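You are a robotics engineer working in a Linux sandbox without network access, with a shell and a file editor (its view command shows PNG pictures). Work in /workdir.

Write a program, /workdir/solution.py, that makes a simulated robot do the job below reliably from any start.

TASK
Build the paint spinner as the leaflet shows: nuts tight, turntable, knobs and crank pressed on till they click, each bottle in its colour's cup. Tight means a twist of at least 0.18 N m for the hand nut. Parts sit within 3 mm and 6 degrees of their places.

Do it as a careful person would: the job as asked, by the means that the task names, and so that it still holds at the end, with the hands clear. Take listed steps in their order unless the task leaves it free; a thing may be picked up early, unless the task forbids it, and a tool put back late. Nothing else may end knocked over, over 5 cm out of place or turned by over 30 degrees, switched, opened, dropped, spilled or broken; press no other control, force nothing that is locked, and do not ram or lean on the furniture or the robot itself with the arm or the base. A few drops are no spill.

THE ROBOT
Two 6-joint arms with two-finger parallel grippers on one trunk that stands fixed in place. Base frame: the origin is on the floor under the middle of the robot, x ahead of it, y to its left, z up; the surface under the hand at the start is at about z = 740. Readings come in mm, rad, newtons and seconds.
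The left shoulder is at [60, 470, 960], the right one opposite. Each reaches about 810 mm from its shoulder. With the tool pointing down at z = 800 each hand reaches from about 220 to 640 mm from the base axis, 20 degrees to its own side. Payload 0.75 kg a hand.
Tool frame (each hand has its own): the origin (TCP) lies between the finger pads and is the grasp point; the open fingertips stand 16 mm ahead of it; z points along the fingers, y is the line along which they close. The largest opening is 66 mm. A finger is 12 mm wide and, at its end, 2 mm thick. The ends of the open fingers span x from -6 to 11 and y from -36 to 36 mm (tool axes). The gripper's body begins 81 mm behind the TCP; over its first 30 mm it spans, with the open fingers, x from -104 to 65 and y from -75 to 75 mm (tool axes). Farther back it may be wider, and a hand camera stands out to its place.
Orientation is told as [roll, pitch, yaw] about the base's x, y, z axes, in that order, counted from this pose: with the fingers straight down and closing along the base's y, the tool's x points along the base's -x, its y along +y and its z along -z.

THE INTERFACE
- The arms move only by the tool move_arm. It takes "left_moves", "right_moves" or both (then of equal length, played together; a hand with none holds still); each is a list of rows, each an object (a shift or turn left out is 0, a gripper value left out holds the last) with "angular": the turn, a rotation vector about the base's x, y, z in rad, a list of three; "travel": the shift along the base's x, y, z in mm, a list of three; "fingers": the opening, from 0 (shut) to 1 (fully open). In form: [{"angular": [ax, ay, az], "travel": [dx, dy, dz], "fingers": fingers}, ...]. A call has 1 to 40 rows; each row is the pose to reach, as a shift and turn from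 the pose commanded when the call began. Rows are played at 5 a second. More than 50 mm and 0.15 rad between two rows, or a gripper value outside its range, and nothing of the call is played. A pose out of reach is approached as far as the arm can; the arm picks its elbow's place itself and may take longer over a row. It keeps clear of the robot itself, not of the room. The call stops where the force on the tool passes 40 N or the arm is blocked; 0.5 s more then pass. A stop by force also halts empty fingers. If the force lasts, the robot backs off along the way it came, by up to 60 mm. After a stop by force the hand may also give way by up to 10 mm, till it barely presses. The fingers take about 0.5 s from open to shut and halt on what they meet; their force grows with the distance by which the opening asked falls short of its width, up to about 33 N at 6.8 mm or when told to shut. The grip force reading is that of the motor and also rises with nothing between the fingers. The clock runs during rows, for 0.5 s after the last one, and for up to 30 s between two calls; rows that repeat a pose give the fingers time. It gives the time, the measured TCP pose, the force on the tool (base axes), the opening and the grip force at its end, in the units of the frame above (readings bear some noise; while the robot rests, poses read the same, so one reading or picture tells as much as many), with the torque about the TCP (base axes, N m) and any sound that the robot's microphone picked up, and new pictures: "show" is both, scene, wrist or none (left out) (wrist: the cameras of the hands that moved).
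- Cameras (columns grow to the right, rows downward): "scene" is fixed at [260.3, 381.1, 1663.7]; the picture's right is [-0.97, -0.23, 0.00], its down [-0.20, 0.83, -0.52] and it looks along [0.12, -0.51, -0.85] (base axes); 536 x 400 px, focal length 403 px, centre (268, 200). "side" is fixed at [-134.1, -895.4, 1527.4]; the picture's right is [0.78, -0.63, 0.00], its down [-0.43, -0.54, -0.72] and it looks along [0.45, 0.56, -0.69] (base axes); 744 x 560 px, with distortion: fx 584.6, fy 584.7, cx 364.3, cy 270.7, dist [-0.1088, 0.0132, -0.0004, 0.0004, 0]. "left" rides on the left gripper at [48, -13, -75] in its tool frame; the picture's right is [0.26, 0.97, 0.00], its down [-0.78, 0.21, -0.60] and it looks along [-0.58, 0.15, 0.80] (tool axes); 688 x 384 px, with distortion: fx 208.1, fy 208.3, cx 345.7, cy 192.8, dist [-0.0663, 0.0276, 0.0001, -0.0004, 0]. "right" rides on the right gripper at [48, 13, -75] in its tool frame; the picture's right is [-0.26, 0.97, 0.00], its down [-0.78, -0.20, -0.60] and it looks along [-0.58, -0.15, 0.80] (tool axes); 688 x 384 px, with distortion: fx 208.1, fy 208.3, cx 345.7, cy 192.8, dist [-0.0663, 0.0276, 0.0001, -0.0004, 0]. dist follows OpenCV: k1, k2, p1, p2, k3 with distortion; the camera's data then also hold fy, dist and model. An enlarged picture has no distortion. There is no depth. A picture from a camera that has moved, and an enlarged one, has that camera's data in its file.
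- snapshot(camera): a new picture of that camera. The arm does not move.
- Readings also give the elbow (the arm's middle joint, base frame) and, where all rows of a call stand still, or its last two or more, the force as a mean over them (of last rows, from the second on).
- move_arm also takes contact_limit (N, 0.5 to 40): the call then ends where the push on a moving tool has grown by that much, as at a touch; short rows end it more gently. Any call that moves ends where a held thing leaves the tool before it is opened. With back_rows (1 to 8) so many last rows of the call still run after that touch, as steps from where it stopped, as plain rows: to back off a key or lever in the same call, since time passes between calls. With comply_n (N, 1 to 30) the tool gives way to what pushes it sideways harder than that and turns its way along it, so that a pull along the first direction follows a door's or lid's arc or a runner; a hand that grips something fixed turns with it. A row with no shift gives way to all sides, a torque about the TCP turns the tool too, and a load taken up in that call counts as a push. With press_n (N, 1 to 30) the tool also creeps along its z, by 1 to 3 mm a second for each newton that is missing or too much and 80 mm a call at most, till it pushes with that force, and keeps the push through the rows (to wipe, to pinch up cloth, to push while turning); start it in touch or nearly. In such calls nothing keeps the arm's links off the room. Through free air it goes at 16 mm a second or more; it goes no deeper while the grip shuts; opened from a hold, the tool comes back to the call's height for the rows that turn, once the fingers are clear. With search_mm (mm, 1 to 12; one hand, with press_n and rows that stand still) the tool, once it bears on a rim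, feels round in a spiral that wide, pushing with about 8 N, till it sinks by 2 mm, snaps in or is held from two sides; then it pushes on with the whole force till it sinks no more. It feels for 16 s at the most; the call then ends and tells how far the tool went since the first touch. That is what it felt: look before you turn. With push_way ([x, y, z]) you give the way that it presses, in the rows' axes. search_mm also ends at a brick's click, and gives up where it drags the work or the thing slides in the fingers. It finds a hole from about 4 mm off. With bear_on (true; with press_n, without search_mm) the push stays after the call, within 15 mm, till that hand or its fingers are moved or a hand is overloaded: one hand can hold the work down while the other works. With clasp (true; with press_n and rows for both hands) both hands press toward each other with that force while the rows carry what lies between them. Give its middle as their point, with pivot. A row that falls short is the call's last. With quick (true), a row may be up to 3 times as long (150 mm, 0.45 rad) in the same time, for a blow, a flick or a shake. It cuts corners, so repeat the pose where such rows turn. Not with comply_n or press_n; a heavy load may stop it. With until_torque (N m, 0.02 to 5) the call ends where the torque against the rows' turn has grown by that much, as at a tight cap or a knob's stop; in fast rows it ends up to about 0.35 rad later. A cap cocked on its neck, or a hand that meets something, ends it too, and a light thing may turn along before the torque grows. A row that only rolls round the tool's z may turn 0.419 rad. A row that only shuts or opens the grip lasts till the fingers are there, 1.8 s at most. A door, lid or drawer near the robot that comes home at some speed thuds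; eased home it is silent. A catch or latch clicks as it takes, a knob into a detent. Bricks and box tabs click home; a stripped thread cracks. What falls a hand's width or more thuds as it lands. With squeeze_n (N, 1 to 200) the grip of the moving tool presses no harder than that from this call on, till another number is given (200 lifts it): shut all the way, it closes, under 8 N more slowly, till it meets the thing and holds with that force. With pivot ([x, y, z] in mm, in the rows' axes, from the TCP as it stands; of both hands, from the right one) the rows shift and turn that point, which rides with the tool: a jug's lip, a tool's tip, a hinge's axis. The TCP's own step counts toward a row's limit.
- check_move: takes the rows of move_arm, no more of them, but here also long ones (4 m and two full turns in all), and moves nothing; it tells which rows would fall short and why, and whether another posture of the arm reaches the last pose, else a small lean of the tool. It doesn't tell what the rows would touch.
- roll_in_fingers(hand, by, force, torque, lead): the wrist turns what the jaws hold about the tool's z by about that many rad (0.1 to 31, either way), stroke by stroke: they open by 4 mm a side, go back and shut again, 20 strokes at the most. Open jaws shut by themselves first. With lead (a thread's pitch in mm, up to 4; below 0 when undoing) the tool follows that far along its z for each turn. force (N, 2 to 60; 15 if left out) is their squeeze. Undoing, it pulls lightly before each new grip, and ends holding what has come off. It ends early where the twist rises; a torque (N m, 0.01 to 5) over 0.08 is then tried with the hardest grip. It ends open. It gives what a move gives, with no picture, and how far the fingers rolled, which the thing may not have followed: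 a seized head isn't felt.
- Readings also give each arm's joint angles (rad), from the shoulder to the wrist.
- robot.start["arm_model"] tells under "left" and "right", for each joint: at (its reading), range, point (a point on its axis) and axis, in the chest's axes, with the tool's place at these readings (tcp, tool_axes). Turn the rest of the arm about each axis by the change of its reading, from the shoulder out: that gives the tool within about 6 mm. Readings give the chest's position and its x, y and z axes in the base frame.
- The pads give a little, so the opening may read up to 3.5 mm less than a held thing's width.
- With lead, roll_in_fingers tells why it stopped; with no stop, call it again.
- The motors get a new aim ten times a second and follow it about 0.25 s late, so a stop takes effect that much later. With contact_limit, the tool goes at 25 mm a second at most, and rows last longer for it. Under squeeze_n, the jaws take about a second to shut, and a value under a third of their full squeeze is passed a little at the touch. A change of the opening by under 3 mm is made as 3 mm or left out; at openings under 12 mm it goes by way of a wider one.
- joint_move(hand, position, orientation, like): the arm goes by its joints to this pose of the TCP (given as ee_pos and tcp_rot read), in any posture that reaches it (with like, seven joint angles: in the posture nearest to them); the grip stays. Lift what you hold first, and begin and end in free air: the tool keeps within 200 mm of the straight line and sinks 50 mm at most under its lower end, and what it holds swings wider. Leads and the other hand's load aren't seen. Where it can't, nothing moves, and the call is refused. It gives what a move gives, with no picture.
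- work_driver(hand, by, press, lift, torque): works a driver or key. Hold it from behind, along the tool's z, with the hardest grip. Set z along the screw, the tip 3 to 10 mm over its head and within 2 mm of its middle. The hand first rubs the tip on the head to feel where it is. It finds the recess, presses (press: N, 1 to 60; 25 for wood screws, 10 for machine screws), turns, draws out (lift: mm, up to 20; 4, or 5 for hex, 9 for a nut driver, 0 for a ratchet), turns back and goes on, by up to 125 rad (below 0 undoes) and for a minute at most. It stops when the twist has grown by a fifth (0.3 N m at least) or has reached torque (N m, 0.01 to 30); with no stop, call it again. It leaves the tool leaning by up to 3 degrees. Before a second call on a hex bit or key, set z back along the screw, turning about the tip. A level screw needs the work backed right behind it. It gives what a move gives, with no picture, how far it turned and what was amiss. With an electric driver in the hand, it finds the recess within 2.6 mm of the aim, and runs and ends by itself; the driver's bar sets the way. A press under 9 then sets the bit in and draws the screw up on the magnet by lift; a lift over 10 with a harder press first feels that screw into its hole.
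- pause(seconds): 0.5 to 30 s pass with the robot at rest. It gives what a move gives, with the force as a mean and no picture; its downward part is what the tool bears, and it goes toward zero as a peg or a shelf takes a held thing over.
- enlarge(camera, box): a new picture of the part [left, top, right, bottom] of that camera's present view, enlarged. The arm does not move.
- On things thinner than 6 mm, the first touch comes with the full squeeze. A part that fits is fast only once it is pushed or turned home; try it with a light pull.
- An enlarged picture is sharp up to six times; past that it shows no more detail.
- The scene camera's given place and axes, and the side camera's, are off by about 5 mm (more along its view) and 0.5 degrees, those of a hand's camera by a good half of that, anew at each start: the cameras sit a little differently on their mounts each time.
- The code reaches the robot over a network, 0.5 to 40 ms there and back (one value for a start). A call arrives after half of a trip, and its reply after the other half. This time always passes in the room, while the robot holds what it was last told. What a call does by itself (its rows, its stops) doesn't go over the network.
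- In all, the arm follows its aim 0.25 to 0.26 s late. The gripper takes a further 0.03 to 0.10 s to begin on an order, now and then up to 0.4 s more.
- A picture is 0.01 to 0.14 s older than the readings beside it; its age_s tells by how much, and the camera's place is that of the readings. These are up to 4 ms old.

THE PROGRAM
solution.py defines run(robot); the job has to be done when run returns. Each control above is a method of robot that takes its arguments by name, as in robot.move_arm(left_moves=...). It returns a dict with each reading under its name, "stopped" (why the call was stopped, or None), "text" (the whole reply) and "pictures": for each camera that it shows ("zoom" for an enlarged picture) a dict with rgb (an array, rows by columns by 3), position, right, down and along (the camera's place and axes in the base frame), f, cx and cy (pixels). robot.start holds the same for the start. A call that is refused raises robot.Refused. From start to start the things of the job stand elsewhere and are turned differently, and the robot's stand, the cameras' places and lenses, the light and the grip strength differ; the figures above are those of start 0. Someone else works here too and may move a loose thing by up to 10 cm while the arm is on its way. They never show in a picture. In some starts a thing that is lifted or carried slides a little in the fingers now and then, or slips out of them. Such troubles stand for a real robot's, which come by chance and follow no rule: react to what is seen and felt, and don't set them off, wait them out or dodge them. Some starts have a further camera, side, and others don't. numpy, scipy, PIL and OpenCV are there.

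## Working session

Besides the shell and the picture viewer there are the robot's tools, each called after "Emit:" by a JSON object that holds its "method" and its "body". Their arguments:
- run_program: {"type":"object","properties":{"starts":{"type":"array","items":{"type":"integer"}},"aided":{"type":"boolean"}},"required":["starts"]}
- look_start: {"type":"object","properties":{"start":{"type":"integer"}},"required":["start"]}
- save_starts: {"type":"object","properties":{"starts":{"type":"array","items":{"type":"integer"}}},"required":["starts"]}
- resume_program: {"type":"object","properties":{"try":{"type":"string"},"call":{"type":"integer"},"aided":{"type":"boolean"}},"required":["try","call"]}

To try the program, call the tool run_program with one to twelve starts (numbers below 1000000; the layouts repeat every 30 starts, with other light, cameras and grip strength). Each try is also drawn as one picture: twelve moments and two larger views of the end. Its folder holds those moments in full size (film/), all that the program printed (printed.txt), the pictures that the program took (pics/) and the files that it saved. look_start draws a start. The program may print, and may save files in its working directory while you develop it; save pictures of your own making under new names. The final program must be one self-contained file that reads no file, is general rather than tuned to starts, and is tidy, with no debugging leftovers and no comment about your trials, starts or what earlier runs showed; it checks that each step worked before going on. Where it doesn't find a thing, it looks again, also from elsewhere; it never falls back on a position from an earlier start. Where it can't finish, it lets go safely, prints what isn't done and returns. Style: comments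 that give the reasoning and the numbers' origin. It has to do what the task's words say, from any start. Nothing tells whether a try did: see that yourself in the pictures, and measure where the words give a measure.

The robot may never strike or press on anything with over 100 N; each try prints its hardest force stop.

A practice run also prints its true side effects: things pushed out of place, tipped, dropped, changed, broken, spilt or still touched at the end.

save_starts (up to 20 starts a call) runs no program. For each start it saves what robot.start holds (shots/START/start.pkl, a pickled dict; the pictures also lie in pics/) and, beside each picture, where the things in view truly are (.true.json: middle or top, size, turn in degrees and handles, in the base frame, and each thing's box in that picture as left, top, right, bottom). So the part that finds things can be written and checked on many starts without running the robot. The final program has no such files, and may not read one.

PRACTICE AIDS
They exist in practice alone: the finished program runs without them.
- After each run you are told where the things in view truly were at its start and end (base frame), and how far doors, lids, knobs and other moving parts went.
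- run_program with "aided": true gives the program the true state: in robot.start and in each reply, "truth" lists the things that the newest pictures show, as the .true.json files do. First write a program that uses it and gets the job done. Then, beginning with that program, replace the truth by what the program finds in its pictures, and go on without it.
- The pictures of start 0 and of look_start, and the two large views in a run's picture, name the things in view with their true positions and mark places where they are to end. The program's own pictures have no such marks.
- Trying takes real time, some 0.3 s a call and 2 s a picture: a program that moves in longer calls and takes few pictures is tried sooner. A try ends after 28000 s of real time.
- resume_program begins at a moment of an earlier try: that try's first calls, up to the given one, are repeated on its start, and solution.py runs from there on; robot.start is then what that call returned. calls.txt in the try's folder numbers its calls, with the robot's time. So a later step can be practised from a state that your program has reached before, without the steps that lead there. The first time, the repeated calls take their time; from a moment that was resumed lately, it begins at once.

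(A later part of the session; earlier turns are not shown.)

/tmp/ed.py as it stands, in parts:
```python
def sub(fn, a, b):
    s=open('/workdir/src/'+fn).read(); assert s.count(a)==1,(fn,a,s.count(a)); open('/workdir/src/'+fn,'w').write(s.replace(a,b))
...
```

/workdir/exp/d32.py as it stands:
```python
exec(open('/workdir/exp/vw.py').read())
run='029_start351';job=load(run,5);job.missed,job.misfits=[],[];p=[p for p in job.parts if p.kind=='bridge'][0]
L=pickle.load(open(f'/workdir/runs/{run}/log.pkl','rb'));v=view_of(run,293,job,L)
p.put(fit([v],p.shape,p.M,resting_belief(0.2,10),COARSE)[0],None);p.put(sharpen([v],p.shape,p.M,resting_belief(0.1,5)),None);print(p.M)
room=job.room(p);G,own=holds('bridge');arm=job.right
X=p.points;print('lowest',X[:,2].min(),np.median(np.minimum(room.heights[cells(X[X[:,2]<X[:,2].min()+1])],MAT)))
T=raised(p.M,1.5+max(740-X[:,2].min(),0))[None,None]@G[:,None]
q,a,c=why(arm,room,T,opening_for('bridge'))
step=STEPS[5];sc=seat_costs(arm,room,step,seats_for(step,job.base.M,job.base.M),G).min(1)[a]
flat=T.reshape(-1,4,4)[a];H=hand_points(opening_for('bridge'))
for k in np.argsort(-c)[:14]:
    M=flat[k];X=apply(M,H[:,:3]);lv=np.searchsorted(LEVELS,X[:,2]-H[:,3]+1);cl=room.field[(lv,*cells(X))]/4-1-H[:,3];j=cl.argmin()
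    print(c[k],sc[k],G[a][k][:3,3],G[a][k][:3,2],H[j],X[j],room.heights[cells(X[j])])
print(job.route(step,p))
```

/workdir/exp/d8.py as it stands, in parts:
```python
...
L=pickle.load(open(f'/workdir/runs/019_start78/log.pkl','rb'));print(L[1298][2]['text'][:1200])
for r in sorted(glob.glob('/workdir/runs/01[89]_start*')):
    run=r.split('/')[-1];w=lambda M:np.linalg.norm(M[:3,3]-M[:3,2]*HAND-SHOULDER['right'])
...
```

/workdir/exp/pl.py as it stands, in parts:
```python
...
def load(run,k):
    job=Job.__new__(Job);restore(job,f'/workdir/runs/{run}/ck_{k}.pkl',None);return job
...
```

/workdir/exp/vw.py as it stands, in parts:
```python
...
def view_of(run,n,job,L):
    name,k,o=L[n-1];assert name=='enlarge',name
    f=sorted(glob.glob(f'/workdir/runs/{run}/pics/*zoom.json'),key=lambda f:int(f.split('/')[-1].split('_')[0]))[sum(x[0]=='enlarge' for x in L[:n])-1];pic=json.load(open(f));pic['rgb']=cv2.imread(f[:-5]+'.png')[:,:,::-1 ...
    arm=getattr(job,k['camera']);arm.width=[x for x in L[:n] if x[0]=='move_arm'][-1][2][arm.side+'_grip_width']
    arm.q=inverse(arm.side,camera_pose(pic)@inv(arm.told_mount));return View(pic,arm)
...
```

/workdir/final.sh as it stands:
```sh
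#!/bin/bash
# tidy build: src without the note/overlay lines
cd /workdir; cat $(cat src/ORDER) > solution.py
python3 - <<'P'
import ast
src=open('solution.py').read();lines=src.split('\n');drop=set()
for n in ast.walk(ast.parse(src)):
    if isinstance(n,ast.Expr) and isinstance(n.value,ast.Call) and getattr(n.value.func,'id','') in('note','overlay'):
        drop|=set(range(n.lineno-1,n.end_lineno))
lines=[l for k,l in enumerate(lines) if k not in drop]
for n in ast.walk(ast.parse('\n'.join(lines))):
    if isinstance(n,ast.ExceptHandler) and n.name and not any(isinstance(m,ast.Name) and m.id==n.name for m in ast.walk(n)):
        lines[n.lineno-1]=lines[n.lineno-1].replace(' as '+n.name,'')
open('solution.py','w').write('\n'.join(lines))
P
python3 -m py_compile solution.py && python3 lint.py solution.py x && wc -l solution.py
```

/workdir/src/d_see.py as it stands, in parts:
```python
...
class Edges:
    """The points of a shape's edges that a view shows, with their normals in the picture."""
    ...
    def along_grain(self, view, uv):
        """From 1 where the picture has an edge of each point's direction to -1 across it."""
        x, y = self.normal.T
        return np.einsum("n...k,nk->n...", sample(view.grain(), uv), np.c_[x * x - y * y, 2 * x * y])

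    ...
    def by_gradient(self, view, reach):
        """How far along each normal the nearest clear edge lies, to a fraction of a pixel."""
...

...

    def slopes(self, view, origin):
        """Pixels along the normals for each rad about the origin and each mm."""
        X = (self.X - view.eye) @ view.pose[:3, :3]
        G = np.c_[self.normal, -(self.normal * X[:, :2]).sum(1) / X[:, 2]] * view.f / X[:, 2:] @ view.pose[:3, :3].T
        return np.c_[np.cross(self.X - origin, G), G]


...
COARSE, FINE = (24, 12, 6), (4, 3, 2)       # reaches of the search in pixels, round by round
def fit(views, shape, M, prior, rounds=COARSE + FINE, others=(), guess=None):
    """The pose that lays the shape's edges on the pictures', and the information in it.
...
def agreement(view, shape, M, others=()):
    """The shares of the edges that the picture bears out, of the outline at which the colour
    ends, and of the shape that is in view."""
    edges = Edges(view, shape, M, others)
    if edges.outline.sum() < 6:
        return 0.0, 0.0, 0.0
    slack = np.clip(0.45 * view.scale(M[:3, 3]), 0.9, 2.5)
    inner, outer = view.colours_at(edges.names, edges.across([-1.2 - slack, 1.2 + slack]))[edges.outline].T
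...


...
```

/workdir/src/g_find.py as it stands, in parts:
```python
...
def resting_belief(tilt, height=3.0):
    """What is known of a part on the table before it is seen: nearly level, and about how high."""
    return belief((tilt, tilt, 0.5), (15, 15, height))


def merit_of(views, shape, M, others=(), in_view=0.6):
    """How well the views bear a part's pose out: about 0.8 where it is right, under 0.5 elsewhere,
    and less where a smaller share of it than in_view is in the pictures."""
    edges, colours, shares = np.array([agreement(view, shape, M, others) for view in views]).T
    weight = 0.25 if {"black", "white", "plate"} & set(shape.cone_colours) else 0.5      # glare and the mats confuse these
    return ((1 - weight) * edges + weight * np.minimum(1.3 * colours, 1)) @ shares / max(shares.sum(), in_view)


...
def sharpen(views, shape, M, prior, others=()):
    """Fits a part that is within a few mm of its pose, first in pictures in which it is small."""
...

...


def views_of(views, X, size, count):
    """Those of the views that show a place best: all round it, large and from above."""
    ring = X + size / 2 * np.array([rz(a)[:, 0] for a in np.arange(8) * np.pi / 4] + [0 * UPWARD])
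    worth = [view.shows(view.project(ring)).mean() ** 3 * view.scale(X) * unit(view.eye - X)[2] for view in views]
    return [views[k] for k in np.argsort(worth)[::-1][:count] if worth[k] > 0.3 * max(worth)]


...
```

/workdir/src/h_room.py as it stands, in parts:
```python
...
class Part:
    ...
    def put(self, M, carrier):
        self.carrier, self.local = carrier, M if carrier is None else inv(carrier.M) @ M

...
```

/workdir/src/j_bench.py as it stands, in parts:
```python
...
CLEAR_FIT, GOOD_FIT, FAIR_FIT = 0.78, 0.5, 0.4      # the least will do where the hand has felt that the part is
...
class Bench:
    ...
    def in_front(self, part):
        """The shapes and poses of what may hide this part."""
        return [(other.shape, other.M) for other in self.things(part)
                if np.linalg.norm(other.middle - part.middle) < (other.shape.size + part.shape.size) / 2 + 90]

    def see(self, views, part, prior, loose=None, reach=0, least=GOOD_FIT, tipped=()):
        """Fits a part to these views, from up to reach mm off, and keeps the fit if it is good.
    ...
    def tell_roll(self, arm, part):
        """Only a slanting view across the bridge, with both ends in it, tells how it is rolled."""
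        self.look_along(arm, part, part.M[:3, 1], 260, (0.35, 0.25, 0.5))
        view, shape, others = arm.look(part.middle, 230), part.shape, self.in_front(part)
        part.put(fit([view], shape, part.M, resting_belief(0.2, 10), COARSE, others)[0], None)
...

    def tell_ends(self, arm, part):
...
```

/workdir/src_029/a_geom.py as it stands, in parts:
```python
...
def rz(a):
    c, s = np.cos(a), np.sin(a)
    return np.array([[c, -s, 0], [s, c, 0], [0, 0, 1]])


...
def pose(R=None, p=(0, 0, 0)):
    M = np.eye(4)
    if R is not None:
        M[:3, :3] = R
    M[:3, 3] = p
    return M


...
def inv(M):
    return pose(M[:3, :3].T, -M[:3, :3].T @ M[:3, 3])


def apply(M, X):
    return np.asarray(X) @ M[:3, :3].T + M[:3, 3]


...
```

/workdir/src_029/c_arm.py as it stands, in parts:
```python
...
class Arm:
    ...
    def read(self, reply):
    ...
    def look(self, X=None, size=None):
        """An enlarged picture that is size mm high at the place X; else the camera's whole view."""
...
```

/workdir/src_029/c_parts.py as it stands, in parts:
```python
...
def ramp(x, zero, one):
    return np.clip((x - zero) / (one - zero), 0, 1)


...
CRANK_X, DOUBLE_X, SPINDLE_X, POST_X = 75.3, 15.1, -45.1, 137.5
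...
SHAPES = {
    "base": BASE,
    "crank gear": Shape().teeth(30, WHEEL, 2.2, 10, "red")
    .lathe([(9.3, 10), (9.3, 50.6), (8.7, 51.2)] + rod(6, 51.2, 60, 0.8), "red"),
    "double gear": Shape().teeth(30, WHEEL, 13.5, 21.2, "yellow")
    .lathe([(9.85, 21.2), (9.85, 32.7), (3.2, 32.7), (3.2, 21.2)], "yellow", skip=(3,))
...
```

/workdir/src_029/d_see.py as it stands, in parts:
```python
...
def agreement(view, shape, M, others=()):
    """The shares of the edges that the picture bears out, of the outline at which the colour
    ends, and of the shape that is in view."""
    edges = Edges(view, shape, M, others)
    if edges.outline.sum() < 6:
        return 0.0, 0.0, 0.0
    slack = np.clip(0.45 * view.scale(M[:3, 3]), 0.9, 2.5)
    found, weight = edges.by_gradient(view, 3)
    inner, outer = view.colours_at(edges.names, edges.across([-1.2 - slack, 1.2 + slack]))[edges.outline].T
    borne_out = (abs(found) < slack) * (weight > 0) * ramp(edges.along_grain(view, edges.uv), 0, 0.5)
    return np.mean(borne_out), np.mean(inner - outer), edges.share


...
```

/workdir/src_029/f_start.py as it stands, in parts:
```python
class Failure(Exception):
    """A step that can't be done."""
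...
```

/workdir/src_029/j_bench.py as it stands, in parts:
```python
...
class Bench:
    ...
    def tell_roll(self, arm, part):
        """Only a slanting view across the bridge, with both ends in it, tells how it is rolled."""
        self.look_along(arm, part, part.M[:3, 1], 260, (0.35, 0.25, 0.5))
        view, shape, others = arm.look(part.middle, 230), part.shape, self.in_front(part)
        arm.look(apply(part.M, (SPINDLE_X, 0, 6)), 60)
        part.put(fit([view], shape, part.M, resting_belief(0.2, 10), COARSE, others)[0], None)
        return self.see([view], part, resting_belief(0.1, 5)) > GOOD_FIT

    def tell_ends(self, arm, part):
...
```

```bash
cd /workdir && cat > /tmp/e.py <<'E'
exec(open('/workdir/exp/ed.py').read())
sub('d_see.py','''    def slopes(self, view, origin):''','''    def borne_out(self, view, slack):
        """From 0 to 1: whether the picture has each point's edge within so many pixels."""
        found, weight = self.by_gradient(view, 3)
        return (abs(found) < slack) * (weight > 0) * ramp(self.along_grain(view, self.uv), 0, 0.5)

    def slopes(self, view, origin):''')
sub('d_see.py','''    found, weight = edges.by_gradient(view, 3)
    inner, outer''','''    inner, outer''')
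sub('d_see.py','''    borne_out = (abs(found) < slack) * (weight > 0) * ramp(edges.along_grain(view, edges.uv), 0, 0.5)
    return np.mean(borne_out),''','''    return np.mean(edges.borne_out(view, slack)),''')
sub('g_find.py','''def views_of(views''','''def lacks_collar(view, part, others):
    """The bridge has the same outline either way up, but only its top shows the rim of the collar."""
    edges = Edges(view, part.shape, part.M, others, spacing=2)
    X = apply(inv(part.M), edges.X) - (SPINDLE_X, 0, 12)
    rim = (X[:, 2] > -0.5) & (np.linalg.norm(X, axis=1) > 10)
    return rim.sum() > 30 and edges.borne_out(view, 1.5)[rim].mean() < 0.5


def views_of(views''')
sub('j_bench.py','''        arm.look(apply(part.M, (SPINDLE_X, 0, 6)), 60)
''','')
sub('j_bench.py','''        return self.see([view], part, resting_belief(0.1, 5)) > GOOD_FIT
''','''        merit = self.see([view], part, resting_belief(0.1, 5))
        if merit > CLEAR_FIT and lacks_collar(view, part, others):
            part.put(part.M @ pose(rz(np.pi)), None)
            if lacks_collar(view, part, others):
                raise Failure("the bridge lies upside down")
        return merit > GOOD_FIT
''')
E
python3 /tmp/e.py && ./build.sh exp/dbg.py exp/e7.py && cat > exp/d35.py <<'E'
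exec(open('/workdir/exp/vw.py').read())
sh=SHAPES['bridge'];out=[]
for d in sorted(glob.glob('/workdir/runs/01[89]_start*')+glob.glob('/workdir/runs/024_start*')):
    run=d.split('/')[-1]
    try:
        job=load(run,5);p=[p for p in job.parts if p.kind=='bridge'][0];L=pickle.load(open(f'{d}/log.pkl','rb'))
        n=int(re.search(r'# (\d+) \S+ see bridge inspect',open(f'{d}/log.txt').read())[1]);v=view_of(run,n,job,L)
    except Exception as e: continue
    M=sharpen([v],sh,fit([v],sh,p.M,resting_belief(0.2,10),COARSE)[0],resting_belief(0.1,5));p.put(M,None)
    E=Edges(v,sh,M,job.in_front(p),spacing=2);X=apply(inv(M),E.X)-(SPINDLE_X,0,12);k=(X[:,2]>-.5)&(np.linalg.norm(X,axis=1)>10)
    out.append((round(float(E.borne_out(v,1.5)[k].mean()),2),int(k.sum()),round(float(merit_of([v],sh,M,(),.2)),2),run))
print(len(out),sorted(out)[:8])
E
python3 exp/d35.py; sed -i 's/print(job.route(step,p))/m=job.route(step,p,leeway=BRUSH);print(m.cost,m.hold)/' exp/d32.py; python3 exp/d32.py | tail -4
```

```text
2695 solution.py
34 [(0.46, 39, 0.9, '018_start62'), (0.5, 38, 0.9, '024_start91'), (0.52, 39, 0.91, '024_start95'), (0.53, 38, 0.9, '024_start98'), (0.54, 39, 0.91, '024_start164'), (0.56, 39, 0.89, '018_start56'), (0.56, 39, 0.91, '024_start216'), (0.56, 39, 0.92, '018_start66')]
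2.8005653781772804 [[-0.98 -0.   -0.17 33.16]
 [ 0.    1.    0.    0.  ]
 [ 0.17 -0.   -0.98 15.04]
 [ 0.    0.    0.    1.  ]]
```

```bash
cd /workdir && python3 - <<'E'
exec(open('/workdir/exp/ed.py').read())
sub('g_find.py','return rim.sum() > 30 and edges.borne_out(view, 1.5)[rim].mean() < 0.5','return rim.sum() > 52 and edges.borne_out(view, 1.5)[rim].mean() < 0.48     # a far view can\'t tell')
E
./final.sh && cp solution.py solution_030.py && rm -rf src_030 && cp -r src src_030 && grep -n 'note(\|overlay(\|open(' solution.py; awk 'length>140' solution.py | wc -l; diff <(cat $(cat src/ORDER | sed 's/src/src_029/g')) <(cat $(cat src/ORDER)) | grep '^>' | cut -c1-150
```

```text
unused globals ['bottle_shape', 'run']
unused methods []
2586 solution.py
0
>     def borne_out(self, view, slack):
>         """From 0 to 1: whether the picture has each point's edge within so many pixels."""
>         found, weight = self.by_gradient(view, 3)
>         return (abs(found) < slack) * (weight > 0) * ramp(self.along_grain(view, self.uv), 0, 0.5)
> 
>     return np.mean(edges.borne_out(view, slack)), np.mean(inner - outer), edges.share
>     in_front |= (abs(MAP_PLACES) < np.add(STAND[:2], 80)).all(-1)               # and what the stand hides
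> def lacks_collar(view, part, others):
>     """The bridge has the same outline either way up, but only its top shows the rim of the collar."""
>     edges = Edges(view, part.shape, part.M, others, spacing=2)
>     X = apply(inv(part.M), edges.X) - (SPINDLE_X, 0, 12)
>     rim = (X[:, 2] > -0.5) & (np.linalg.norm(X, axis=1) > 10)
>     return rim.sum() > 52 and edges.borne_out(view, 1.5)[rim].mean() < 0.48     # a far view can't tell
> 
> 
> def effort(arm, room, poses, opening, lift=LIFT, leeway=0.0):
>             clear[some] = room.clearance(flat[some], points) + leeway
> def plan(arms, part, room, usable, seat_cost, surcharge, avoid=(), leeway=0.0):
>     """The first move of the cheapest way for a part to its seat, or None. seat_cost(arm, holds) tells
>     what each hold costs there, surcharge is added to a way with no stop, avoid lists tool poses that
>     failed, and leeway is how much of its margin the hand may give up where it takes the part."""
>     here = np.array([effort(arm, room, tools, opening, leeway=leeway) + worry for arm in arms])
> CLEAR_FIT, GOOD_FIT, FAIR_FIT = 0.78, 0.5, 0.4      # the least will do where the hand has felt that the part is
>         merit = self.see([view], part, resting_belief(0.1, 5))
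>         if merit > CLEAR_FIT and lacks_collar(view, part, others):
>             part.put(part.M @ pose(rz(np.pi)), None)
>             if lacks_collar(view, part, others):
>                 raise Failure("the bridge lies upside down")
>         return merit > GOOD_FIT
>         arm.fingers(opening if part.kind == "dish" else opening + max(roomy, default=0))
> BRUSH = 2.05                        # just over the fingertips' margin: they alone may then brush on something
>         The bridge may hang on either post, and its ends only show from farther up; a cocked guard
>         still fits fairly from close by."""
>             least = CLEAR_FIT if step.kind == "guard" and not from_above else FAIR_FIT
>             if merit > least and np.linalg.norm(miss[3:5]) < 3 and level:
>     def route(self, step, part, *without, leeway=0.0):
>         return plan(self.arms, part, room, self.usable, seat_cost, 2 * DETOUR * askew, self.missed, leeway)
>         """Pushes a lying part along its axis with shut fingertips, if it then has more room. Tells whether it did."""
>                 arm.move(raised(arm.tool, 35), 8)
>                 return True
>         return False
>         """Puts another loose part aside, the smallest that opens a way for this one; else shoves this one.
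>         Tells whether it did either."""
>                     self.set_down(move.arm, [move.stop])
>                     return True
>         return tilt_of(part.M) > 1 and part.kind not in NOT_ROUND and self.shove(part)
>             if not move and self.make_way(step, part):
>             move = move or self.route(step, part, leeway=BRUSH)
>             if not move:
>                 raise Mishap("is out of reach")
```

Emit:
{"method": "run_program", "body": {"starts": [362,364,365,367,368,370,371,372,374,380,381,382]}}

```text
start 362: the program ran to its end; ended at 2377 s after 1546 calls; force stops 0; side effects: none; picture: runs/030_start362/film.png
truly, at the start (base frame, mm): spinner base middle [476.0, -148.0, 771.0], turned -5.0 degrees; crank gear middle [594.0, -414.0, 776.0], turned -85.0 degrees; double gear middle [474.0, -425.0, 762.0], turned -85.0 degrees; spindle gear middle [338.0, 14.0, 778.0], turned 5.0 degrees; spacer middle [379.0, 24.0, 763.0], turned -85.0 degrees; spacer middle [399.0, -315.0, 757.0], turned -17.0 degrees; gear bridge middle [509.0, -591.0, 762.0], turned 5.0 degrees; splash guard middle [516.0, 216.0, 768.0], turned -86.0 degrees; paper dish middle [309.0, 241.0, 753.0], turned -69.0 degrees; squeeze bottle middle [702.0, -467.0, 778.0], turned -160.0 degrees; squeeze bottle middle [758.0, -484.0, 778.0], turned 71.0 degrees; squeeze bottle middle [513.0, -519.0, 783.0], turned -85.0 degrees; hand nut middle [306.0, 106.0, 753.0], turned -147.0 degrees; hand nut middle [417.0, -529.0, 753.0], turned 16.0 degrees; crank middle [336.0, -512.0, 756.0], turned -85.0 degrees; crank grip middle [378.0, -449.0, 754.0], turned 56.0 degrees
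truly, at the end (base frame, mm): spinner base middle [475.0, -149.0, 771.0], turned -7.0 degrees; crank gear middle [550.0, -148.0, 779.0], turned -60.0 degrees; double gear middle [490.0, -141.0, 765.0], turned -64.0 degrees; spindle gear middle [431.0, -134.0, 781.0], turned -15.0 degrees; spacer middle [340.0, -123.0, 766.0], turned -80.0 degrees; spacer middle [612.0, -155.0, 766.0], turned 42.0 degrees; gear bridge middle [476.0, -139.0, 789.0], turned -7.0 degrees; splash guard middle [431.0, -134.0, 811.0], turned 168.0 degrees; paper dish middle [431.0, -134.0, 814.0], turned 53.0 degrees; squeeze bottle middle [515.0, -218.0, 787.0], turned 11.0 degrees; squeeze bottle middle [557.0, -222.0, 787.0], turned 171.0 degrees; squeeze bottle middle [599.0, -227.0, 787.0], turned -50.0 degrees; hand nut middle [340.0, -124.0, 796.0], turned -53.0 degrees; hand nut middle [612.0, -155.0, 796.0], turned 91.0 degrees; crank middle [563.0, -149.0, 810.0], turned -4.0 degrees; crank grip middle [578.0, -150.0, 822.0], turned -62.0 degrees
The paint spinner is built.

start 364: the program ran to its end; ended at 1946 s after 1202 calls; force stops 0; side effects: none; picture: runs/030_start364/film.png
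truly, at the start (base frame, mm): spinner base middle [467.0, -191.0, 771.0], turned -91.0 degrees; crank gear middle [543.0, -437.0, 776.0], turned -91.0 degrees; double gear middle [423.0, -436.0, 762.0], turned -91.0 degrees; spindle gear middle [430.0, 29.0, 778.0], turned -91.0 degrees; spacer middle [292.0, 26.0, 763.0], turned 41.0 degrees; spacer middle [341.0, -317.0, 757.0], turned -174.0 degrees; gear bridge middle [441.0, -604.0, 762.0], turned -1.0 degrees; splash guard middle [546.0, 205.0, 768.0], turned 173.0 degrees; paper dish middle [367.0, 190.0, 753.0], turned -91.0 degrees; squeeze bottle middle [751.0, -515.0, 778.0], turned 87.0 degrees; squeeze bottle middle [629.0, -459.0, 778.0], turned -160.0 degrees; squeeze bottle middle [400.0, -531.0, 783.0], turned 21.0 degrees; hand nut middle [480.0, 41.0, 753.0], turned -131.0 degrees; hand nut middle [284.0, -437.0, 753.0], turned 75.0 degrees; crank middle [323.0, -549.0, 756.0], turned 163.0 degrees; crank grip middle [322.0, -655.0, 748.0], turned 26.0 degrees
truly, at the end (base frame, mm): spinner base middle [467.0, -192.0, 771.0], turned -91.0 degrees; crank gear middle [476.0, -267.0, 779.0], turned -97.0 degrees; double gear middle [477.0, -207.0, 765.0], turned -77.0 degrees; spindle gear middle [477.0, -147.0, 781.0], turned -93.0 degrees; spacer middle [479.0, -55.0, 766.0], turned 35.0 degrees; spacer middle [476.0, -329.0, 766.0], turned 155.0 degrees; gear bridge middle [476.0, -192.0, 789.0], turned -91.0 degrees; splash guard middle [477.0, -148.0, 811.0], turned 66.0 degrees; paper dish middle [477.0, -148.0, 814.0], turned 155.0 degrees; squeeze bottle middle [404.0, -239.0, 787.0], turned 71.0 degrees; squeeze bottle middle [403.0, -281.0, 787.0], turned -116.0 degrees; squeeze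 bottle middle [403.0, -322.0, 787.0], turned 125.0 degrees; hand nut middle [479.0, -55.0, 796.0], turned -129.0 degrees; hand nut middle [475.0, -329.0, 796.0], turned 19.0 degrees; crank middle [476.0, -279.0, 810.0], turned -91.0 degrees; crank grip middle [476.0, -295.0, 822.0], turned -59.0 degrees
The paint spinner is built.

start 365: the program ran to its end; ended at 1932 s after 1278 calls; force stops 0; side effects: none; picture: runs/030_start365/film.png
truly, at the start (base frame, mm): spinner base middle [466.0, -285.0, 771.0], turned -94.0 degrees; crank gear middle [545.0, -546.0, 776.0], turned -95.0 degrees; double gear middle [425.0, -536.0, 762.0], turned -95.0 degrees; spindle gear middle [426.0, -92.0, 778.0], turned -3.0 degrees; spacer middle [490.0, -78.0, 763.0], turned 45.0 degrees; spacer middle [352.0, -494.0, 763.0], turned 159.0 degrees; gear bridge middle [432.0, -705.0, 762.0], turned -5.0 degrees; splash guard middle [593.0, 74.0, 768.0], turned -67.0 degrees; paper dish middle [412.0, 156.0, 753.0], turned -101.0 degrees; squeeze bottle middle [653.0, -636.0, 778.0], turned -53.0 degrees; squeeze bottle middle [579.0, -657.0, 783.0], turned 153.0 degrees; squeeze bottle middle [421.0, -648.0, 783.0], turned -76.0 degrees; hand nut middle [305.0, -37.0, 753.0], turned 60.0 degrees; hand nut middle [282.0, -514.0, 753.0], turned -104.0 degrees; crank middle [295.0, -627.0, 756.0], turned -173.0 degrees; crank grip middle [406.0, -607.0, 754.0], turned -8.0 degrees
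truly, at the end (base frame, mm): spinner base middle [466.0, -285.0, 771.0], turned -94.0 degrees; crank gear middle [470.0, -360.0, 779.0], turned -69.0 degrees; double gear middle [476.0, -301.0, 765.0], turned -67.0 degrees; spindle gear middle [480.0, -241.0, 781.0], turned 5.0 degrees; spacer middle [487.0, -149.0, 766.0], turned 68.0 degrees; spacer middle [466.0, -423.0, 766.0], turned 170.0 degrees; gear bridge middle [476.0, -286.0, 789.0], turned -94.0 degrees; splash guard middle [480.0, -241.0, 811.0], turned -69.0 degrees; paper dish middle [480.0, -241.0, 814.0], turned -55.0 degrees; squeeze bottle middle [400.0, -328.0, 787.0], turned 34.0 degrees; squeeze bottle middle [397.0, -370.0, 787.0], turned -104.0 degrees; squeeze bottle middle [394.0, -412.0, 787.0], turned 45.0 degrees; hand nut middle [487.0, -149.0, 796.0], turned 11.0 degrees; hand nut middle [466.0, -422.0, 796.0], turned -96.0 degrees; crank middle [469.0, -373.0, 810.0], turned -95.0 degrees; crank grip middle [468.0, -388.0, 822.0], turned -4.0 degrees
The paint spinner is built.

start 367: the program ran to its end; ended at 2012 s after 1239 calls; force stops 0; side effects: none; picture: runs/030_start367/film.png
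truly, at the start (base frame, mm): spinner base middle [480.0, -189.0, 771.0], turned -84.0 degrees; crank gear middle [578.0, -422.0, 776.0], turned -86.0 degrees; double gear middle [458.0, -431.0, 762.0], turned -86.0 degrees; spindle gear middle [462.0, 26.0, 778.0], turned -148.0 degrees; spacer middle [300.0, 10.0, 763.0], turned -168.0 degrees; spacer middle [375.0, -346.0, 757.0], turned 162.0 degrees; gear bridge middle [487.0, -632.0, 760.0], turned 177.0 degrees; splash guard middle [605.0, 195.0, 767.0], turned -96.0 degrees; paper dish middle [318.0, 270.0, 752.0], turned 61.0 degrees; squeeze bottle middle [673.0, -387.0, 778.0], turned 78.0 degrees; squeeze bottle middle [672.0, -334.0, 778.0], turned -136.0 degrees; squeeze bottle middle [543.0, -502.0, 783.0], turned 156.0 degrees; hand nut middle [286.0, 59.0, 753.0], turned -120.0 degrees; hand nut middle [314.0, -506.0, 753.0], turned -70.0 degrees; crank middle [367.0, -513.0, 756.0], turned 4.0 degrees; crank grip middle [361.0, -425.0, 754.0], turned -4.0 degrees
truly, at the end (base frame, mm): spinner base middle [482.0, -189.0, 771.0], turned -84.0 degrees; crank gear middle [499.0, -262.0, 779.0], turned -140.0 degrees; double gear middle [494.0, -202.0, 765.0], turned -29.0 degrees; spindle gear middle [487.0, -143.0, 781.0], turned -175.0 degrees; spacer middle [478.0, -51.0, 766.0], turned -164.0 degrees; spacer middle [505.0, -324.0, 766.0], turned 175.0 degrees; gear bridge middle [492.0, -187.0, 789.0], turned -84.0 degrees; splash guard middle [488.0, -142.0, 811.0], turned -164.0 degrees; paper dish middle [487.0, -143.0, 814.0], turned -92.0 degrees; squeeze bottle middle [424.0, -242.0, 787.0], turned 101.0 degrees; squeeze bottle middle [429.0, -284.0, 787.0], turned -89.0 degrees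; squeeze bottle middle [433.0, -326.0, 787.0], turned -114.0 degrees; hand nut middle [478.0, -51.0, 796.0], turned 136.0 degrees; hand nut middle [506.0, -324.0, 796.0], turned -59.0 degrees; crank middle [500.0, -275.0, 810.0], turned -85.0 degrees; crank grip middle [502.0, -290.0, 822.0], turned -40.0 degrees
The paint spinner is built.

start 368: the program ran to its end; ended at 2507 s after 1498 calls; force stops 0; side effects: none; picture: runs/030_start368/film.png
truly, at the start (base frame, mm): spinner base middle [485.0, -322.0, 771.0], turned -4.0 degrees; crank gear middle [550.0, -511.0, 770.0], turned 174.0 degrees; double gear middle [412.0, -611.0, 762.0], turned -100.0 degrees; spindle gear middle [487.0, -151.0, 779.0], turned 134.0 degrees; spacer middle [414.0, -174.0, 763.0], turned 82.0 degrees; spacer middle [495.0, -581.0, 763.0], turned 42.0 degrees; gear bridge middle [403.0, -780.0, 762.0], turned -10.0 degrees; splash guard middle [627.0, -31.0, 768.0], turned -101.0 degrees; paper dish middle [486.0, 89.0, 752.0], turned 45.0 degrees; squeeze bottle middle [626.0, -557.0, 778.0], turned -110.0 degrees; squeeze bottle middle [687.0, -774.0, 778.0], turned -169.0 degrees; squeeze bottle middle [399.0, -835.0, 778.0], turned -88.0 degrees; hand nut middle [428.0, -107.0, 753.0], turned -10.0 degrees; hand nut middle [292.0, -691.0, 753.0], turned -121.0 degrees; crank middle [268.0, -586.0, 756.0], turned 79.0 degrees; crank grip middle [321.0, -649.0, 754.0], turned 167.0 degrees
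truly, at the end (base frame, mm): spinner base middle [499.0, -318.0, 771.0], turned -1.0 degrees; crank gear middle [574.0, -308.0, 779.0], turned 76.0 degrees; double gear middle [514.0, -308.0, 765.0], turned -83.0 degrees; spindle gear middle [454.0, -307.0, 781.0], turned 98.0 degrees; spacer middle [362.0, -306.0, 766.0], turned 39.0 degrees; spacer middle [636.0, -310.0, 766.0], turned -153.0 degrees; gear bridge middle [499.0, -308.0, 789.0], turned -1.0 degrees; splash guard middle [454.0, -308.0, 811.0], turned 124.0 degrees; paper dish middle [455.0, -307.0, 814.0], turned -68.0 degrees; squeeze bottle middle [547.0, -382.0, 787.0], turned -98.0 degrees; squeeze bottle middle [589.0, -381.0, 787.0], turned -90.0 degrees; squeeze bottle middle [631.0, -382.0, 787.0], turned 88.0 degrees; hand nut middle [362.0, -306.0, 796.0], turned -76.0 degrees; hand nut middle [636.0, -309.0, 796.0], turned 46.0 degrees; crank middle [586.0, -309.0, 810.0], turned -3.0 degrees; crank grip middle [602.0, -310.0, 822.0], turned 80.0 degrees
The paint spinner is built.

start 370: the program ran to its end; ended at 2158 s after 1344 calls; force stops 0; side effects: none; picture: runs/030_start370/film.png
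truly, at the start (base frame, mm): spinner base middle [499.0, -170.0, 771.0], turned 162.0 degrees; crank gear middle [584.0, -399.0, 776.0], turned -89.0 degrees; double gear middle [464.0, -400.0, 762.0], turned -89.0 degrees; spindle gear middle [354.0, 35.0, 778.0], turned -11.0 degrees; spacer middle [459.0, 23.0, 763.0], turned -159.0 degrees; spacer middle [382.0, -433.0, 763.0], turned 164.0 degrees; gear bridge middle [517.0, -570.0, 762.0], turned 1.0 degrees; splash guard middle [622.0, 222.0, 768.0], turned -69.0 degrees; paper dish middle [333.0, 267.0, 753.0], turned 53.0 degrees; squeeze bottle middle [706.0, -437.0, 778.0], turned -85.0 degrees; squeeze bottle middle [795.0, -436.0, 778.0], turned -7.0 degrees; squeeze bottle middle [516.0, -500.0, 783.0], turned 77.0 degrees; hand nut middle [479.0, 225.0, 753.0], turned -118.0 degrees; hand nut middle [333.0, -381.0, 753.0], turned 178.0 degrees; crank middle [367.0, -477.0, 756.0], turned 1.0 degrees; crank grip middle [325.0, -557.0, 754.0], turned 180.0 degrees
truly, at the end (base frame, mm): spinner base middle [497.0, -172.0, 771.0], turned 161.0 degrees; crank gear middle [423.0, -156.0, 779.0], turned -60.0 degrees; double gear middle [480.0, -177.0, 765.0], turned -78.0 degrees; spindle gear middle [537.0, -196.0, 781.0], turned -55.0 degrees; spacer middle [623.0, -226.0, 766.0], turned 147.0 degrees; spacer middle [365.0, -135.0, 766.0], turned 139.0 degrees; gear bridge middle [493.0, -181.0, 789.0], turned 160.0 degrees; splash guard middle [537.0, -196.0, 811.0], turned -112.0 degrees; paper dish middle [536.0, -196.0, 814.0], turned -33.0 degrees; squeeze bottle middle [473.0, -97.0, 787.0], turned -119.0 degrees; squeeze bottle middle [433.0, -82.0, 787.0], turned -42.0 degrees; squeeze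 bottle middle [394.0, -69.0, 787.0], turned 71.0 degrees; hand nut middle [365.0, -136.0, 796.0], turned 130.0 degrees; hand nut middle [623.0, -227.0, 796.0], turned 83.0 degrees; crank middle [411.0, -152.0, 810.0], turned 158.0 degrees; crank grip middle [397.0, -146.0, 822.0], turned 107.0 degrees
The paint spinner is built.

start 371: the program ran to its end; ended at 1924 s after 1223 calls; force stops 0; side effects: none; picture: runs/030_start371/film.png
truly, at the start (base frame, mm): spinner base middle [399.0, -311.0, 771.0], turned 172.0 degrees; crank gear middle [426.0, -584.0, 776.0], turned -104.0 degrees; double gear middle [310.0, -555.0, 762.0], turned -104.0 degrees; spindle gear middle [291.0, -184.0, 756.0], turned -15.0 degrees; spacer middle [461.0, -146.0, 763.0], turned -6.0 degrees; spacer middle [240.0, -478.0, 763.0], turned -150.0 degrees; gear bridge middle [288.0, -723.0, 762.0], turned -14.0 degrees; splash guard middle [651.0, 20.0, 767.0], turned -110.0 degrees; paper dish middle [362.0, 123.0, 753.0], turned 32.0 degrees; squeeze bottle middle [521.0, -708.0, 778.0], turned -150.0 degrees; squeeze bottle middle [429.0, -685.0, 783.0], turned 3.0 degrees; squeeze bottle middle [329.0, -668.0, 783.0], turned -179.0 degrees; hand nut middle [290.0, -44.0, 753.0], turned 66.0 degrees; hand nut middle [201.0, -537.0, 753.0], turned 76.0 degrees; crank middle [193.0, -636.0, 756.0], turned -18.0 degrees; crank grip middle [257.0, -639.0, 760.0], turned 76.0 degrees
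truly, at the end (base frame, mm): spinner base middle [398.0, -313.0, 771.0], turned 171.0 degrees; crank gear middle [323.0, -311.0, 779.0], turned -36.0 degrees; double gear middle [382.0, -320.0, 765.0], turned -74.0 degrees; spindle gear middle [441.0, -330.0, 781.0], turned 38.0 degrees; spacer middle [533.0, -345.0, 766.0], turned 14.0 degrees; spacer middle [262.0, -301.0, 766.0], turned -130.0 degrees; gear bridge middle [397.0, -322.0, 789.0], turned 171.0 degrees; splash guard middle [441.0, -330.0, 811.0], turned -162.0 degrees; paper dish middle [442.0, -330.0, 814.0], turned 17.0 degrees; squeeze bottle middle [361.0, -244.0, 787.0], turned 65.0 degrees; squeeze bottle middle [319.0, -236.0, 787.0], turned 37.0 degrees; squeeze bottle middle [278.0, -231.0, 787.0], turned -144.0 degrees; hand nut middle [532.0, -345.0, 796.0], turned 99.0 degrees; hand nut middle [262.0, -301.0, 796.0], turned 92.0 degrees; crank middle [310.0, -309.0, 810.0], turned 170.0 degrees; crank grip middle [295.0, -306.0, 822.0], turned 164.0 degrees
The paint spinner is built.

start 372: the program ran to its end; ended at 1713 s after 1101 calls; force stops 0; side effects: none; picture: runs/030_start372/film.png
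truly, at the start (base frame, mm): spinner base middle [462.0, -276.0, 771.0], turned -99.0 degrees; crank gear middle [507.0, -537.0, 776.0], turned -97.0 degrees; double gear middle [388.0, -523.0, 762.0], turned -97.0 degrees; spindle gear middle [474.0, -51.0, 779.0], turned -8.0 degrees; spacer middle [354.0, -46.0, 763.0], turned 96.0 degrees; spacer middle [339.0, -350.0, 757.0], turned 150.0 degrees; gear bridge middle [387.0, -692.0, 762.0], turned -7.0 degrees; splash guard middle [574.0, 78.0, 768.0], turned -99.0 degrees; paper dish middle [389.0, 202.0, 752.0], turned -177.0 degrees; squeeze bottle middle [504.0, -630.0, 783.0], turned -30.0 degrees; squeeze bottle middle [607.0, -565.0, 778.0], turned 1.0 degrees; squeeze bottle middle [406.0, -623.0, 783.0], turned -97.0 degrees; hand nut middle [402.0, 0.0, 753.0], turned -166.0 degrees; hand nut middle [277.0, -520.0, 753.0], turned 83.0 degrees; crank middle [300.0, -603.0, 756.0], turned -154.0 degrees; crank grip middle [369.0, -615.0, 754.0], turned 88.0 degrees
truly, at the end (base frame, mm): spinner base middle [463.0, -276.0, 771.0], turned -99.0 degrees; crank gear middle [461.0, -351.0, 779.0], turned -77.0 degrees; double gear middle [470.0, -292.0, 765.0], turned -89.0 degrees; spindle gear middle [479.0, -233.0, 781.0], turned -23.0 degrees; spacer middle [493.0, -142.0, 766.0], turned 46.0 degrees; spacer middle [452.0, -413.0, 766.0], turned 142.0 degrees; gear bridge middle [472.0, -277.0, 789.0], turned -99.0 degrees; splash guard middle [480.0, -233.0, 811.0], turned -96.0 degrees; paper dish middle [480.0, -233.0, 814.0], turned -97.0 degrees; squeeze bottle middle [394.0, -314.0, 787.0], turned 38.0 degrees; squeeze bottle middle [388.0, -354.0, 787.0], turned 98.0 degrees; squeeze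 bottle middle [382.0, -396.0, 787.0], turned 17.0 degrees; hand nut middle [494.0, -142.0, 796.0], turned 156.0 degrees; hand nut middle [452.0, -413.0, 796.0], turned 96.0 degrees; crank middle [460.0, -364.0, 810.0], turned -97.0 degrees; crank grip middle [458.0, -379.0, 822.0], turned -51.0 degrees
The paint spinner is built.

start 374: the program ran to its end; ended at 2353 s after 1505 calls; force stops 0; side effects: none; picture: runs/030_start374/film.png
truly, at the start (base frame, mm): spinner base middle [506.0, -175.0, 771.0], turned -99.0 degrees; crank gear middle [533.0, -422.0, 776.0], turned -95.0 degrees; double gear middle [413.0, -411.0, 762.0], turned -95.0 degrees; spindle gear middle [456.0, 52.0, 778.0], turned -95.0 degrees; spacer middle [287.0, 41.0, 749.0], turned 84.0 degrees; spacer middle [343.0, -350.0, 763.0], turned -40.0 degrees; gear bridge middle [418.0, -580.0, 762.0], turned -5.0 degrees; splash guard middle [578.0, 204.0, 768.0], turned -147.0 degrees; paper dish middle [354.0, 252.0, 753.0], turned -147.0 degrees; squeeze bottle middle [637.0, -380.0, 778.0], turned -141.0 degrees; squeeze bottle middle [727.0, -549.0, 778.0], turned 142.0 degrees; squeeze bottle middle [434.0, -510.0, 783.0], turned -95.0 degrees; hand nut middle [337.0, 136.0, 753.0], turned -77.0 degrees; hand nut middle [303.0, -411.0, 753.0], turned 85.0 degrees; crank middle [298.0, -503.0, 756.0], turned -27.0 degrees; crank grip middle [357.0, -628.0, 748.0], turned 113.0 degrees
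truly, at the end (base frame, mm): spinner base middle [507.0, -173.0, 771.0], turned -98.0 degrees; crank gear middle [505.0, -249.0, 779.0], turned -87.0 degrees; double gear middle [514.0, -189.0, 765.0], turned -62.0 degrees; spindle gear middle [523.0, -130.0, 781.0], turned -102.0 degrees; spacer middle [537.0, -39.0, 766.0], turned -65.0 degrees; spacer middle [496.0, -310.0, 766.0], turned 11.0 degrees; gear bridge middle [516.0, -175.0, 789.0], turned -98.0 degrees; splash guard middle [523.0, -130.0, 811.0], turned 59.0 degrees; paper dish middle [523.0, -130.0, 814.0], turned 150.0 degrees; squeeze bottle middle [438.0, -211.0, 787.0], turned -92.0 degrees; squeeze bottle middle [431.0, -252.0, 787.0], turned -118.0 degrees; squeeze bottle middle [426.0, -294.0, 787.0], turned -15.0 degrees; hand nut middle [537.0, -39.0, 796.0], turned -148.0 degrees; hand nut middle [497.0, -310.0, 796.0], turned 80.0 degrees; crank middle [504.0, -262.0, 810.0], turned -98.0 degrees; crank grip middle [502.0, -277.0, 822.0], turned -38.0 degrees
The paint spinner is built.

start 380: the program ran to its end; ended at 2136 s after 1345 calls; force stops 0; side effects: none; picture: runs/030_start380/film.png
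truly, at the start (base frame, mm): spinner base middle [528.0, -96.0, 771.0], turned -77.0 degrees; crank gear middle [654.0, -314.0, 776.0], turned -78.0 degrees; double gear middle [537.0, -339.0, 762.0], turned -78.0 degrees; spindle gear middle [443.0, 117.0, 778.0], turned -78.0 degrees; spacer middle [385.0, 100.0, 763.0], turned -78.0 degrees; spacer middle [444.0, -262.0, 757.0], turned -90.0 degrees; gear bridge middle [590.0, -499.0, 762.0], turned 12.0 degrees; splash guard middle [557.0, 295.0, 768.0], turned 61.0 degrees; paper dish middle [308.0, 338.0, 752.0], turned 174.0 degrees; squeeze bottle middle [771.0, -395.0, 752.0], turned -84.0 degrees; squeeze bottle middle [733.0, -245.0, 778.0], turned -154.0 degrees; squeeze bottle middle [675.0, -538.0, 778.0], turned 30.0 degrees; hand nut middle [424.0, 175.0, 753.0], turned 74.0 degrees; hand nut middle [462.0, -414.0, 753.0], turned -159.0 degrees; crank middle [609.0, -422.0, 756.0], turned 42.0 degrees; crank grip middle [481.0, -473.0, 754.0], turned -54.0 degrees
truly, at the end (base frame, mm): spinner base middle [527.0, -96.0, 771.0], turned -77.0 degrees; crank gear middle [554.0, -166.0, 779.0], turned -74.0 degrees; double gear middle [541.0, -108.0, 765.0], turned -89.0 degrees; spindle gear middle [527.0, -50.0, 781.0], turned -107.0 degrees; spacer middle [507.0, 40.0, 766.0], turned -71.0 degrees; spacer middle [568.0, -227.0, 766.0], turned -121.0 degrees; gear bridge middle [537.0, -93.0, 789.0], turned -77.0 degrees; splash guard middle [528.0, -49.0, 811.0], turned 105.0 degrees; paper dish middle [526.0, -50.0, 814.0], turned -73.0 degrees; squeeze bottle middle [477.0, -156.0, 787.0], turned 160.0 degrees; squeeze bottle middle [487.0, -197.0, 787.0], turned -64.0 degrees; squeeze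 bottle middle [496.0, -238.0, 787.0], turned 69.0 degrees; hand nut middle [506.0, 40.0, 796.0], turned 97.0 degrees; hand nut middle [568.0, -227.0, 796.0], turned 47.0 degrees; crank middle [557.0, -179.0, 810.0], turned -77.0 degrees; crank grip middle [560.0, -194.0, 822.0], turned -65.0 degrees
The paint spinner is built.

start 381: the program ran to its end; ended at 2065 s after 1304 calls; force stops 0; side effects: none; picture: runs/030_start381/film.png
truly, at the start (base frame, mm): spinner base middle [482.0, -125.0, 771.0], turned -79.0 degrees; crank gear middle [586.0, -357.0, 776.0], turned -81.0 degrees; double gear middle [447.0, -411.0, 762.0], turned -166.0 degrees; spindle gear middle [280.0, 53.0, 778.0], turned 82.0 degrees; spacer middle [400.0, 70.0, 763.0], turned 166.0 degrees; spacer middle [370.0, -242.0, 757.0], turned 83.0 degrees; gear bridge middle [599.0, -578.0, 754.0], turned -168.0 degrees; splash guard middle [499.0, 247.0, 768.0], turned -83.0 degrees; paper dish middle [335.0, 239.0, 753.0], turned -83.0 degrees; squeeze bottle middle [633.0, -469.0, 783.0], turned -1.0 degrees; squeeze bottle middle [572.0, -458.0, 783.0], turned -81.0 degrees; squeeze bottle middle [376.0, -523.0, 783.0], turned 75.0 degrees; hand nut middle [255.0, 228.0, 753.0], turned -167.0 degrees; hand nut middle [361.0, -403.0, 753.0], turned 99.0 degrees; crank middle [361.0, -460.0, 756.0], turned 66.0 degrees; crank grip middle [397.0, -655.0, 748.0], turned -103.0 degrees
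truly, at the end (base frame, mm): spinner base middle [481.0, -125.0, 771.0], turned -79.0 degrees; crank gear middle [504.0, -197.0, 779.0], turned -63.0 degrees; double gear middle [493.0, -138.0, 765.0], turned 128.0 degrees; spindle gear middle [482.0, -79.0, 781.0], turned -93.0 degrees; spacer middle [465.0, 11.0, 766.0], turned 136.0 degrees; spacer middle [516.0, -258.0, 766.0], turned 67.0 degrees; gear bridge middle [490.0, -123.0, 789.0], turned -79.0 degrees; splash guard middle [482.0, -78.0, 811.0], turned -154.0 degrees; paper dish middle [483.0, -78.0, 814.0], turned -143.0 degrees; squeeze bottle middle [428.0, -184.0, 787.0], turned 88.0 degrees; squeeze bottle middle [436.0, -225.0, 787.0], turned 21.0 degrees; squeeze bottle middle [444.0, -266.0, 787.0], turned 178.0 degrees; hand nut middle [465.0, 11.0, 796.0], turned -69.0 degrees; hand nut middle [516.0, -258.0, 796.0], turned 24.0 degrees; crank middle [512.0, -207.0, 810.0], turned -55.0 degrees; crank grip middle [521.0, -220.0, 822.0], turned 53.0 degrees
The paint spinner is built.

start 382: the program ran to its end; ended at 2254 s after 1404 calls; force stops 0; side effects: none; picture: runs/030_start382/film.png
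truly, at the start (base frame, mm): spinner base middle [490.0, -85.0, 771.0], turned -80.0 degrees; crank gear middle [613.0, -310.0, 776.0], turned -82.0 degrees; double gear middle [495.0, -327.0, 762.0], turned -82.0 degrees; spindle gear middle [482.0, 114.0, 778.0], turned -90.0 degrees; spacer middle [444.0, 78.0, 753.0], turned -159.0 degrees; spacer middle [400.0, -300.0, 763.0], turned -82.0 degrees; gear bridge middle [538.0, -490.0, 762.0], turned 8.0 degrees; splash guard middle [505.0, 293.0, 768.0], turned -82.0 degrees; paper dish middle [264.0, 341.0, 753.0], turned -92.0 degrees; squeeze bottle middle [755.0, -339.0, 778.0], turned 68.0 degrees; squeeze bottle middle [613.0, -414.0, 783.0], turned -96.0 degrees; squeeze bottle middle [395.0, -402.0, 783.0], turned 116.0 degrees; hand nut middle [278.0, 144.0, 753.0], turned 20.0 degrees; hand nut middle [549.0, -404.0, 753.0], turned -165.0 degrees; crank middle [456.0, -440.0, 756.0], turned -122.0 degrees; crank grip middle [578.0, -542.0, 748.0], turned -19.0 degrees
truly, at the end (base frame, mm): spinner base middle [487.0, -86.0, 771.0], turned -81.0 degrees; crank gear middle [509.0, -158.0, 779.0], turned -47.0 degrees; double gear middle [500.0, -99.0, 765.0], turned -76.0 degrees; spindle gear middle [490.0, -40.0, 781.0], turned -95.0 degrees; spacer middle [475.0, 50.0, 766.0], turned -28.0 degrees; spacer middle [520.0, -220.0, 766.0], turned -100.0 degrees; gear bridge middle [497.0, -85.0, 789.0], turned -81.0 degrees; splash guard middle [490.0, -40.0, 811.0], turned -178.0 degrees; paper dish middle [490.0, -40.0, 814.0], turned 101.0 degrees; squeeze bottle middle [434.0, -143.0, 787.0], turned 145.0 degrees; squeeze bottle middle [439.0, -185.0, 787.0], turned 142.0 degrees; squeeze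 bottle middle [447.0, -226.0, 787.0], turned -157.0 degrees; hand nut middle [475.0, 51.0, 796.0], turned 94.0 degrees; hand nut middle [520.0, -220.0, 796.0], turned -47.0 degrees; crank middle [512.0, -171.0, 810.0], turned -79.0 degrees; crank grip middle [515.0, -186.0, 822.0], turned -100.0 degrees
The paint spinner is built.
```

```bash
cd /workdir; cmp solution.py solution_030.py && rm -f v/a.jpg v/b.jpg && python3 - <<'E'
import cv2,glob,numpy as np
T=[]
for s in (362,364,365,367,368,370,371,372,374,380,381,382):
    im=cv2.imread(sorted(glob.glob(f'runs/030_start{s}/film/*'))[-1]);h=cv2.cvtColor(im,cv2.COLOR_BGR2HSV)
    m=((abs(h[...,0].astype(int)-89)<8)&(h[...,1]>110)&(h[...,2]>50)).astype(np.uint8)
    n,l,st,c=cv2.connectedComponentsWithStats(m);x,y=c[1+st[1:,4].argmax()].astype(int)
    im=cv2.copyMakeBorder(im,300,300,300,300,0);t=cv2.resize(im[y+300-150:y+300+130,x+300-190:x+300+210],(480,336));cv2.putText(t,str(s),(4,20),0,.7,(0,0,255),2);T.append(t)
print(im.shape)
cv2.imwrite('v/a.jpg',np.vstack([np.hstack(T[k:k+3]) for k in range(0,12,3)]),[1,92])
E
```

```text
(1000, 1240, 3)
```

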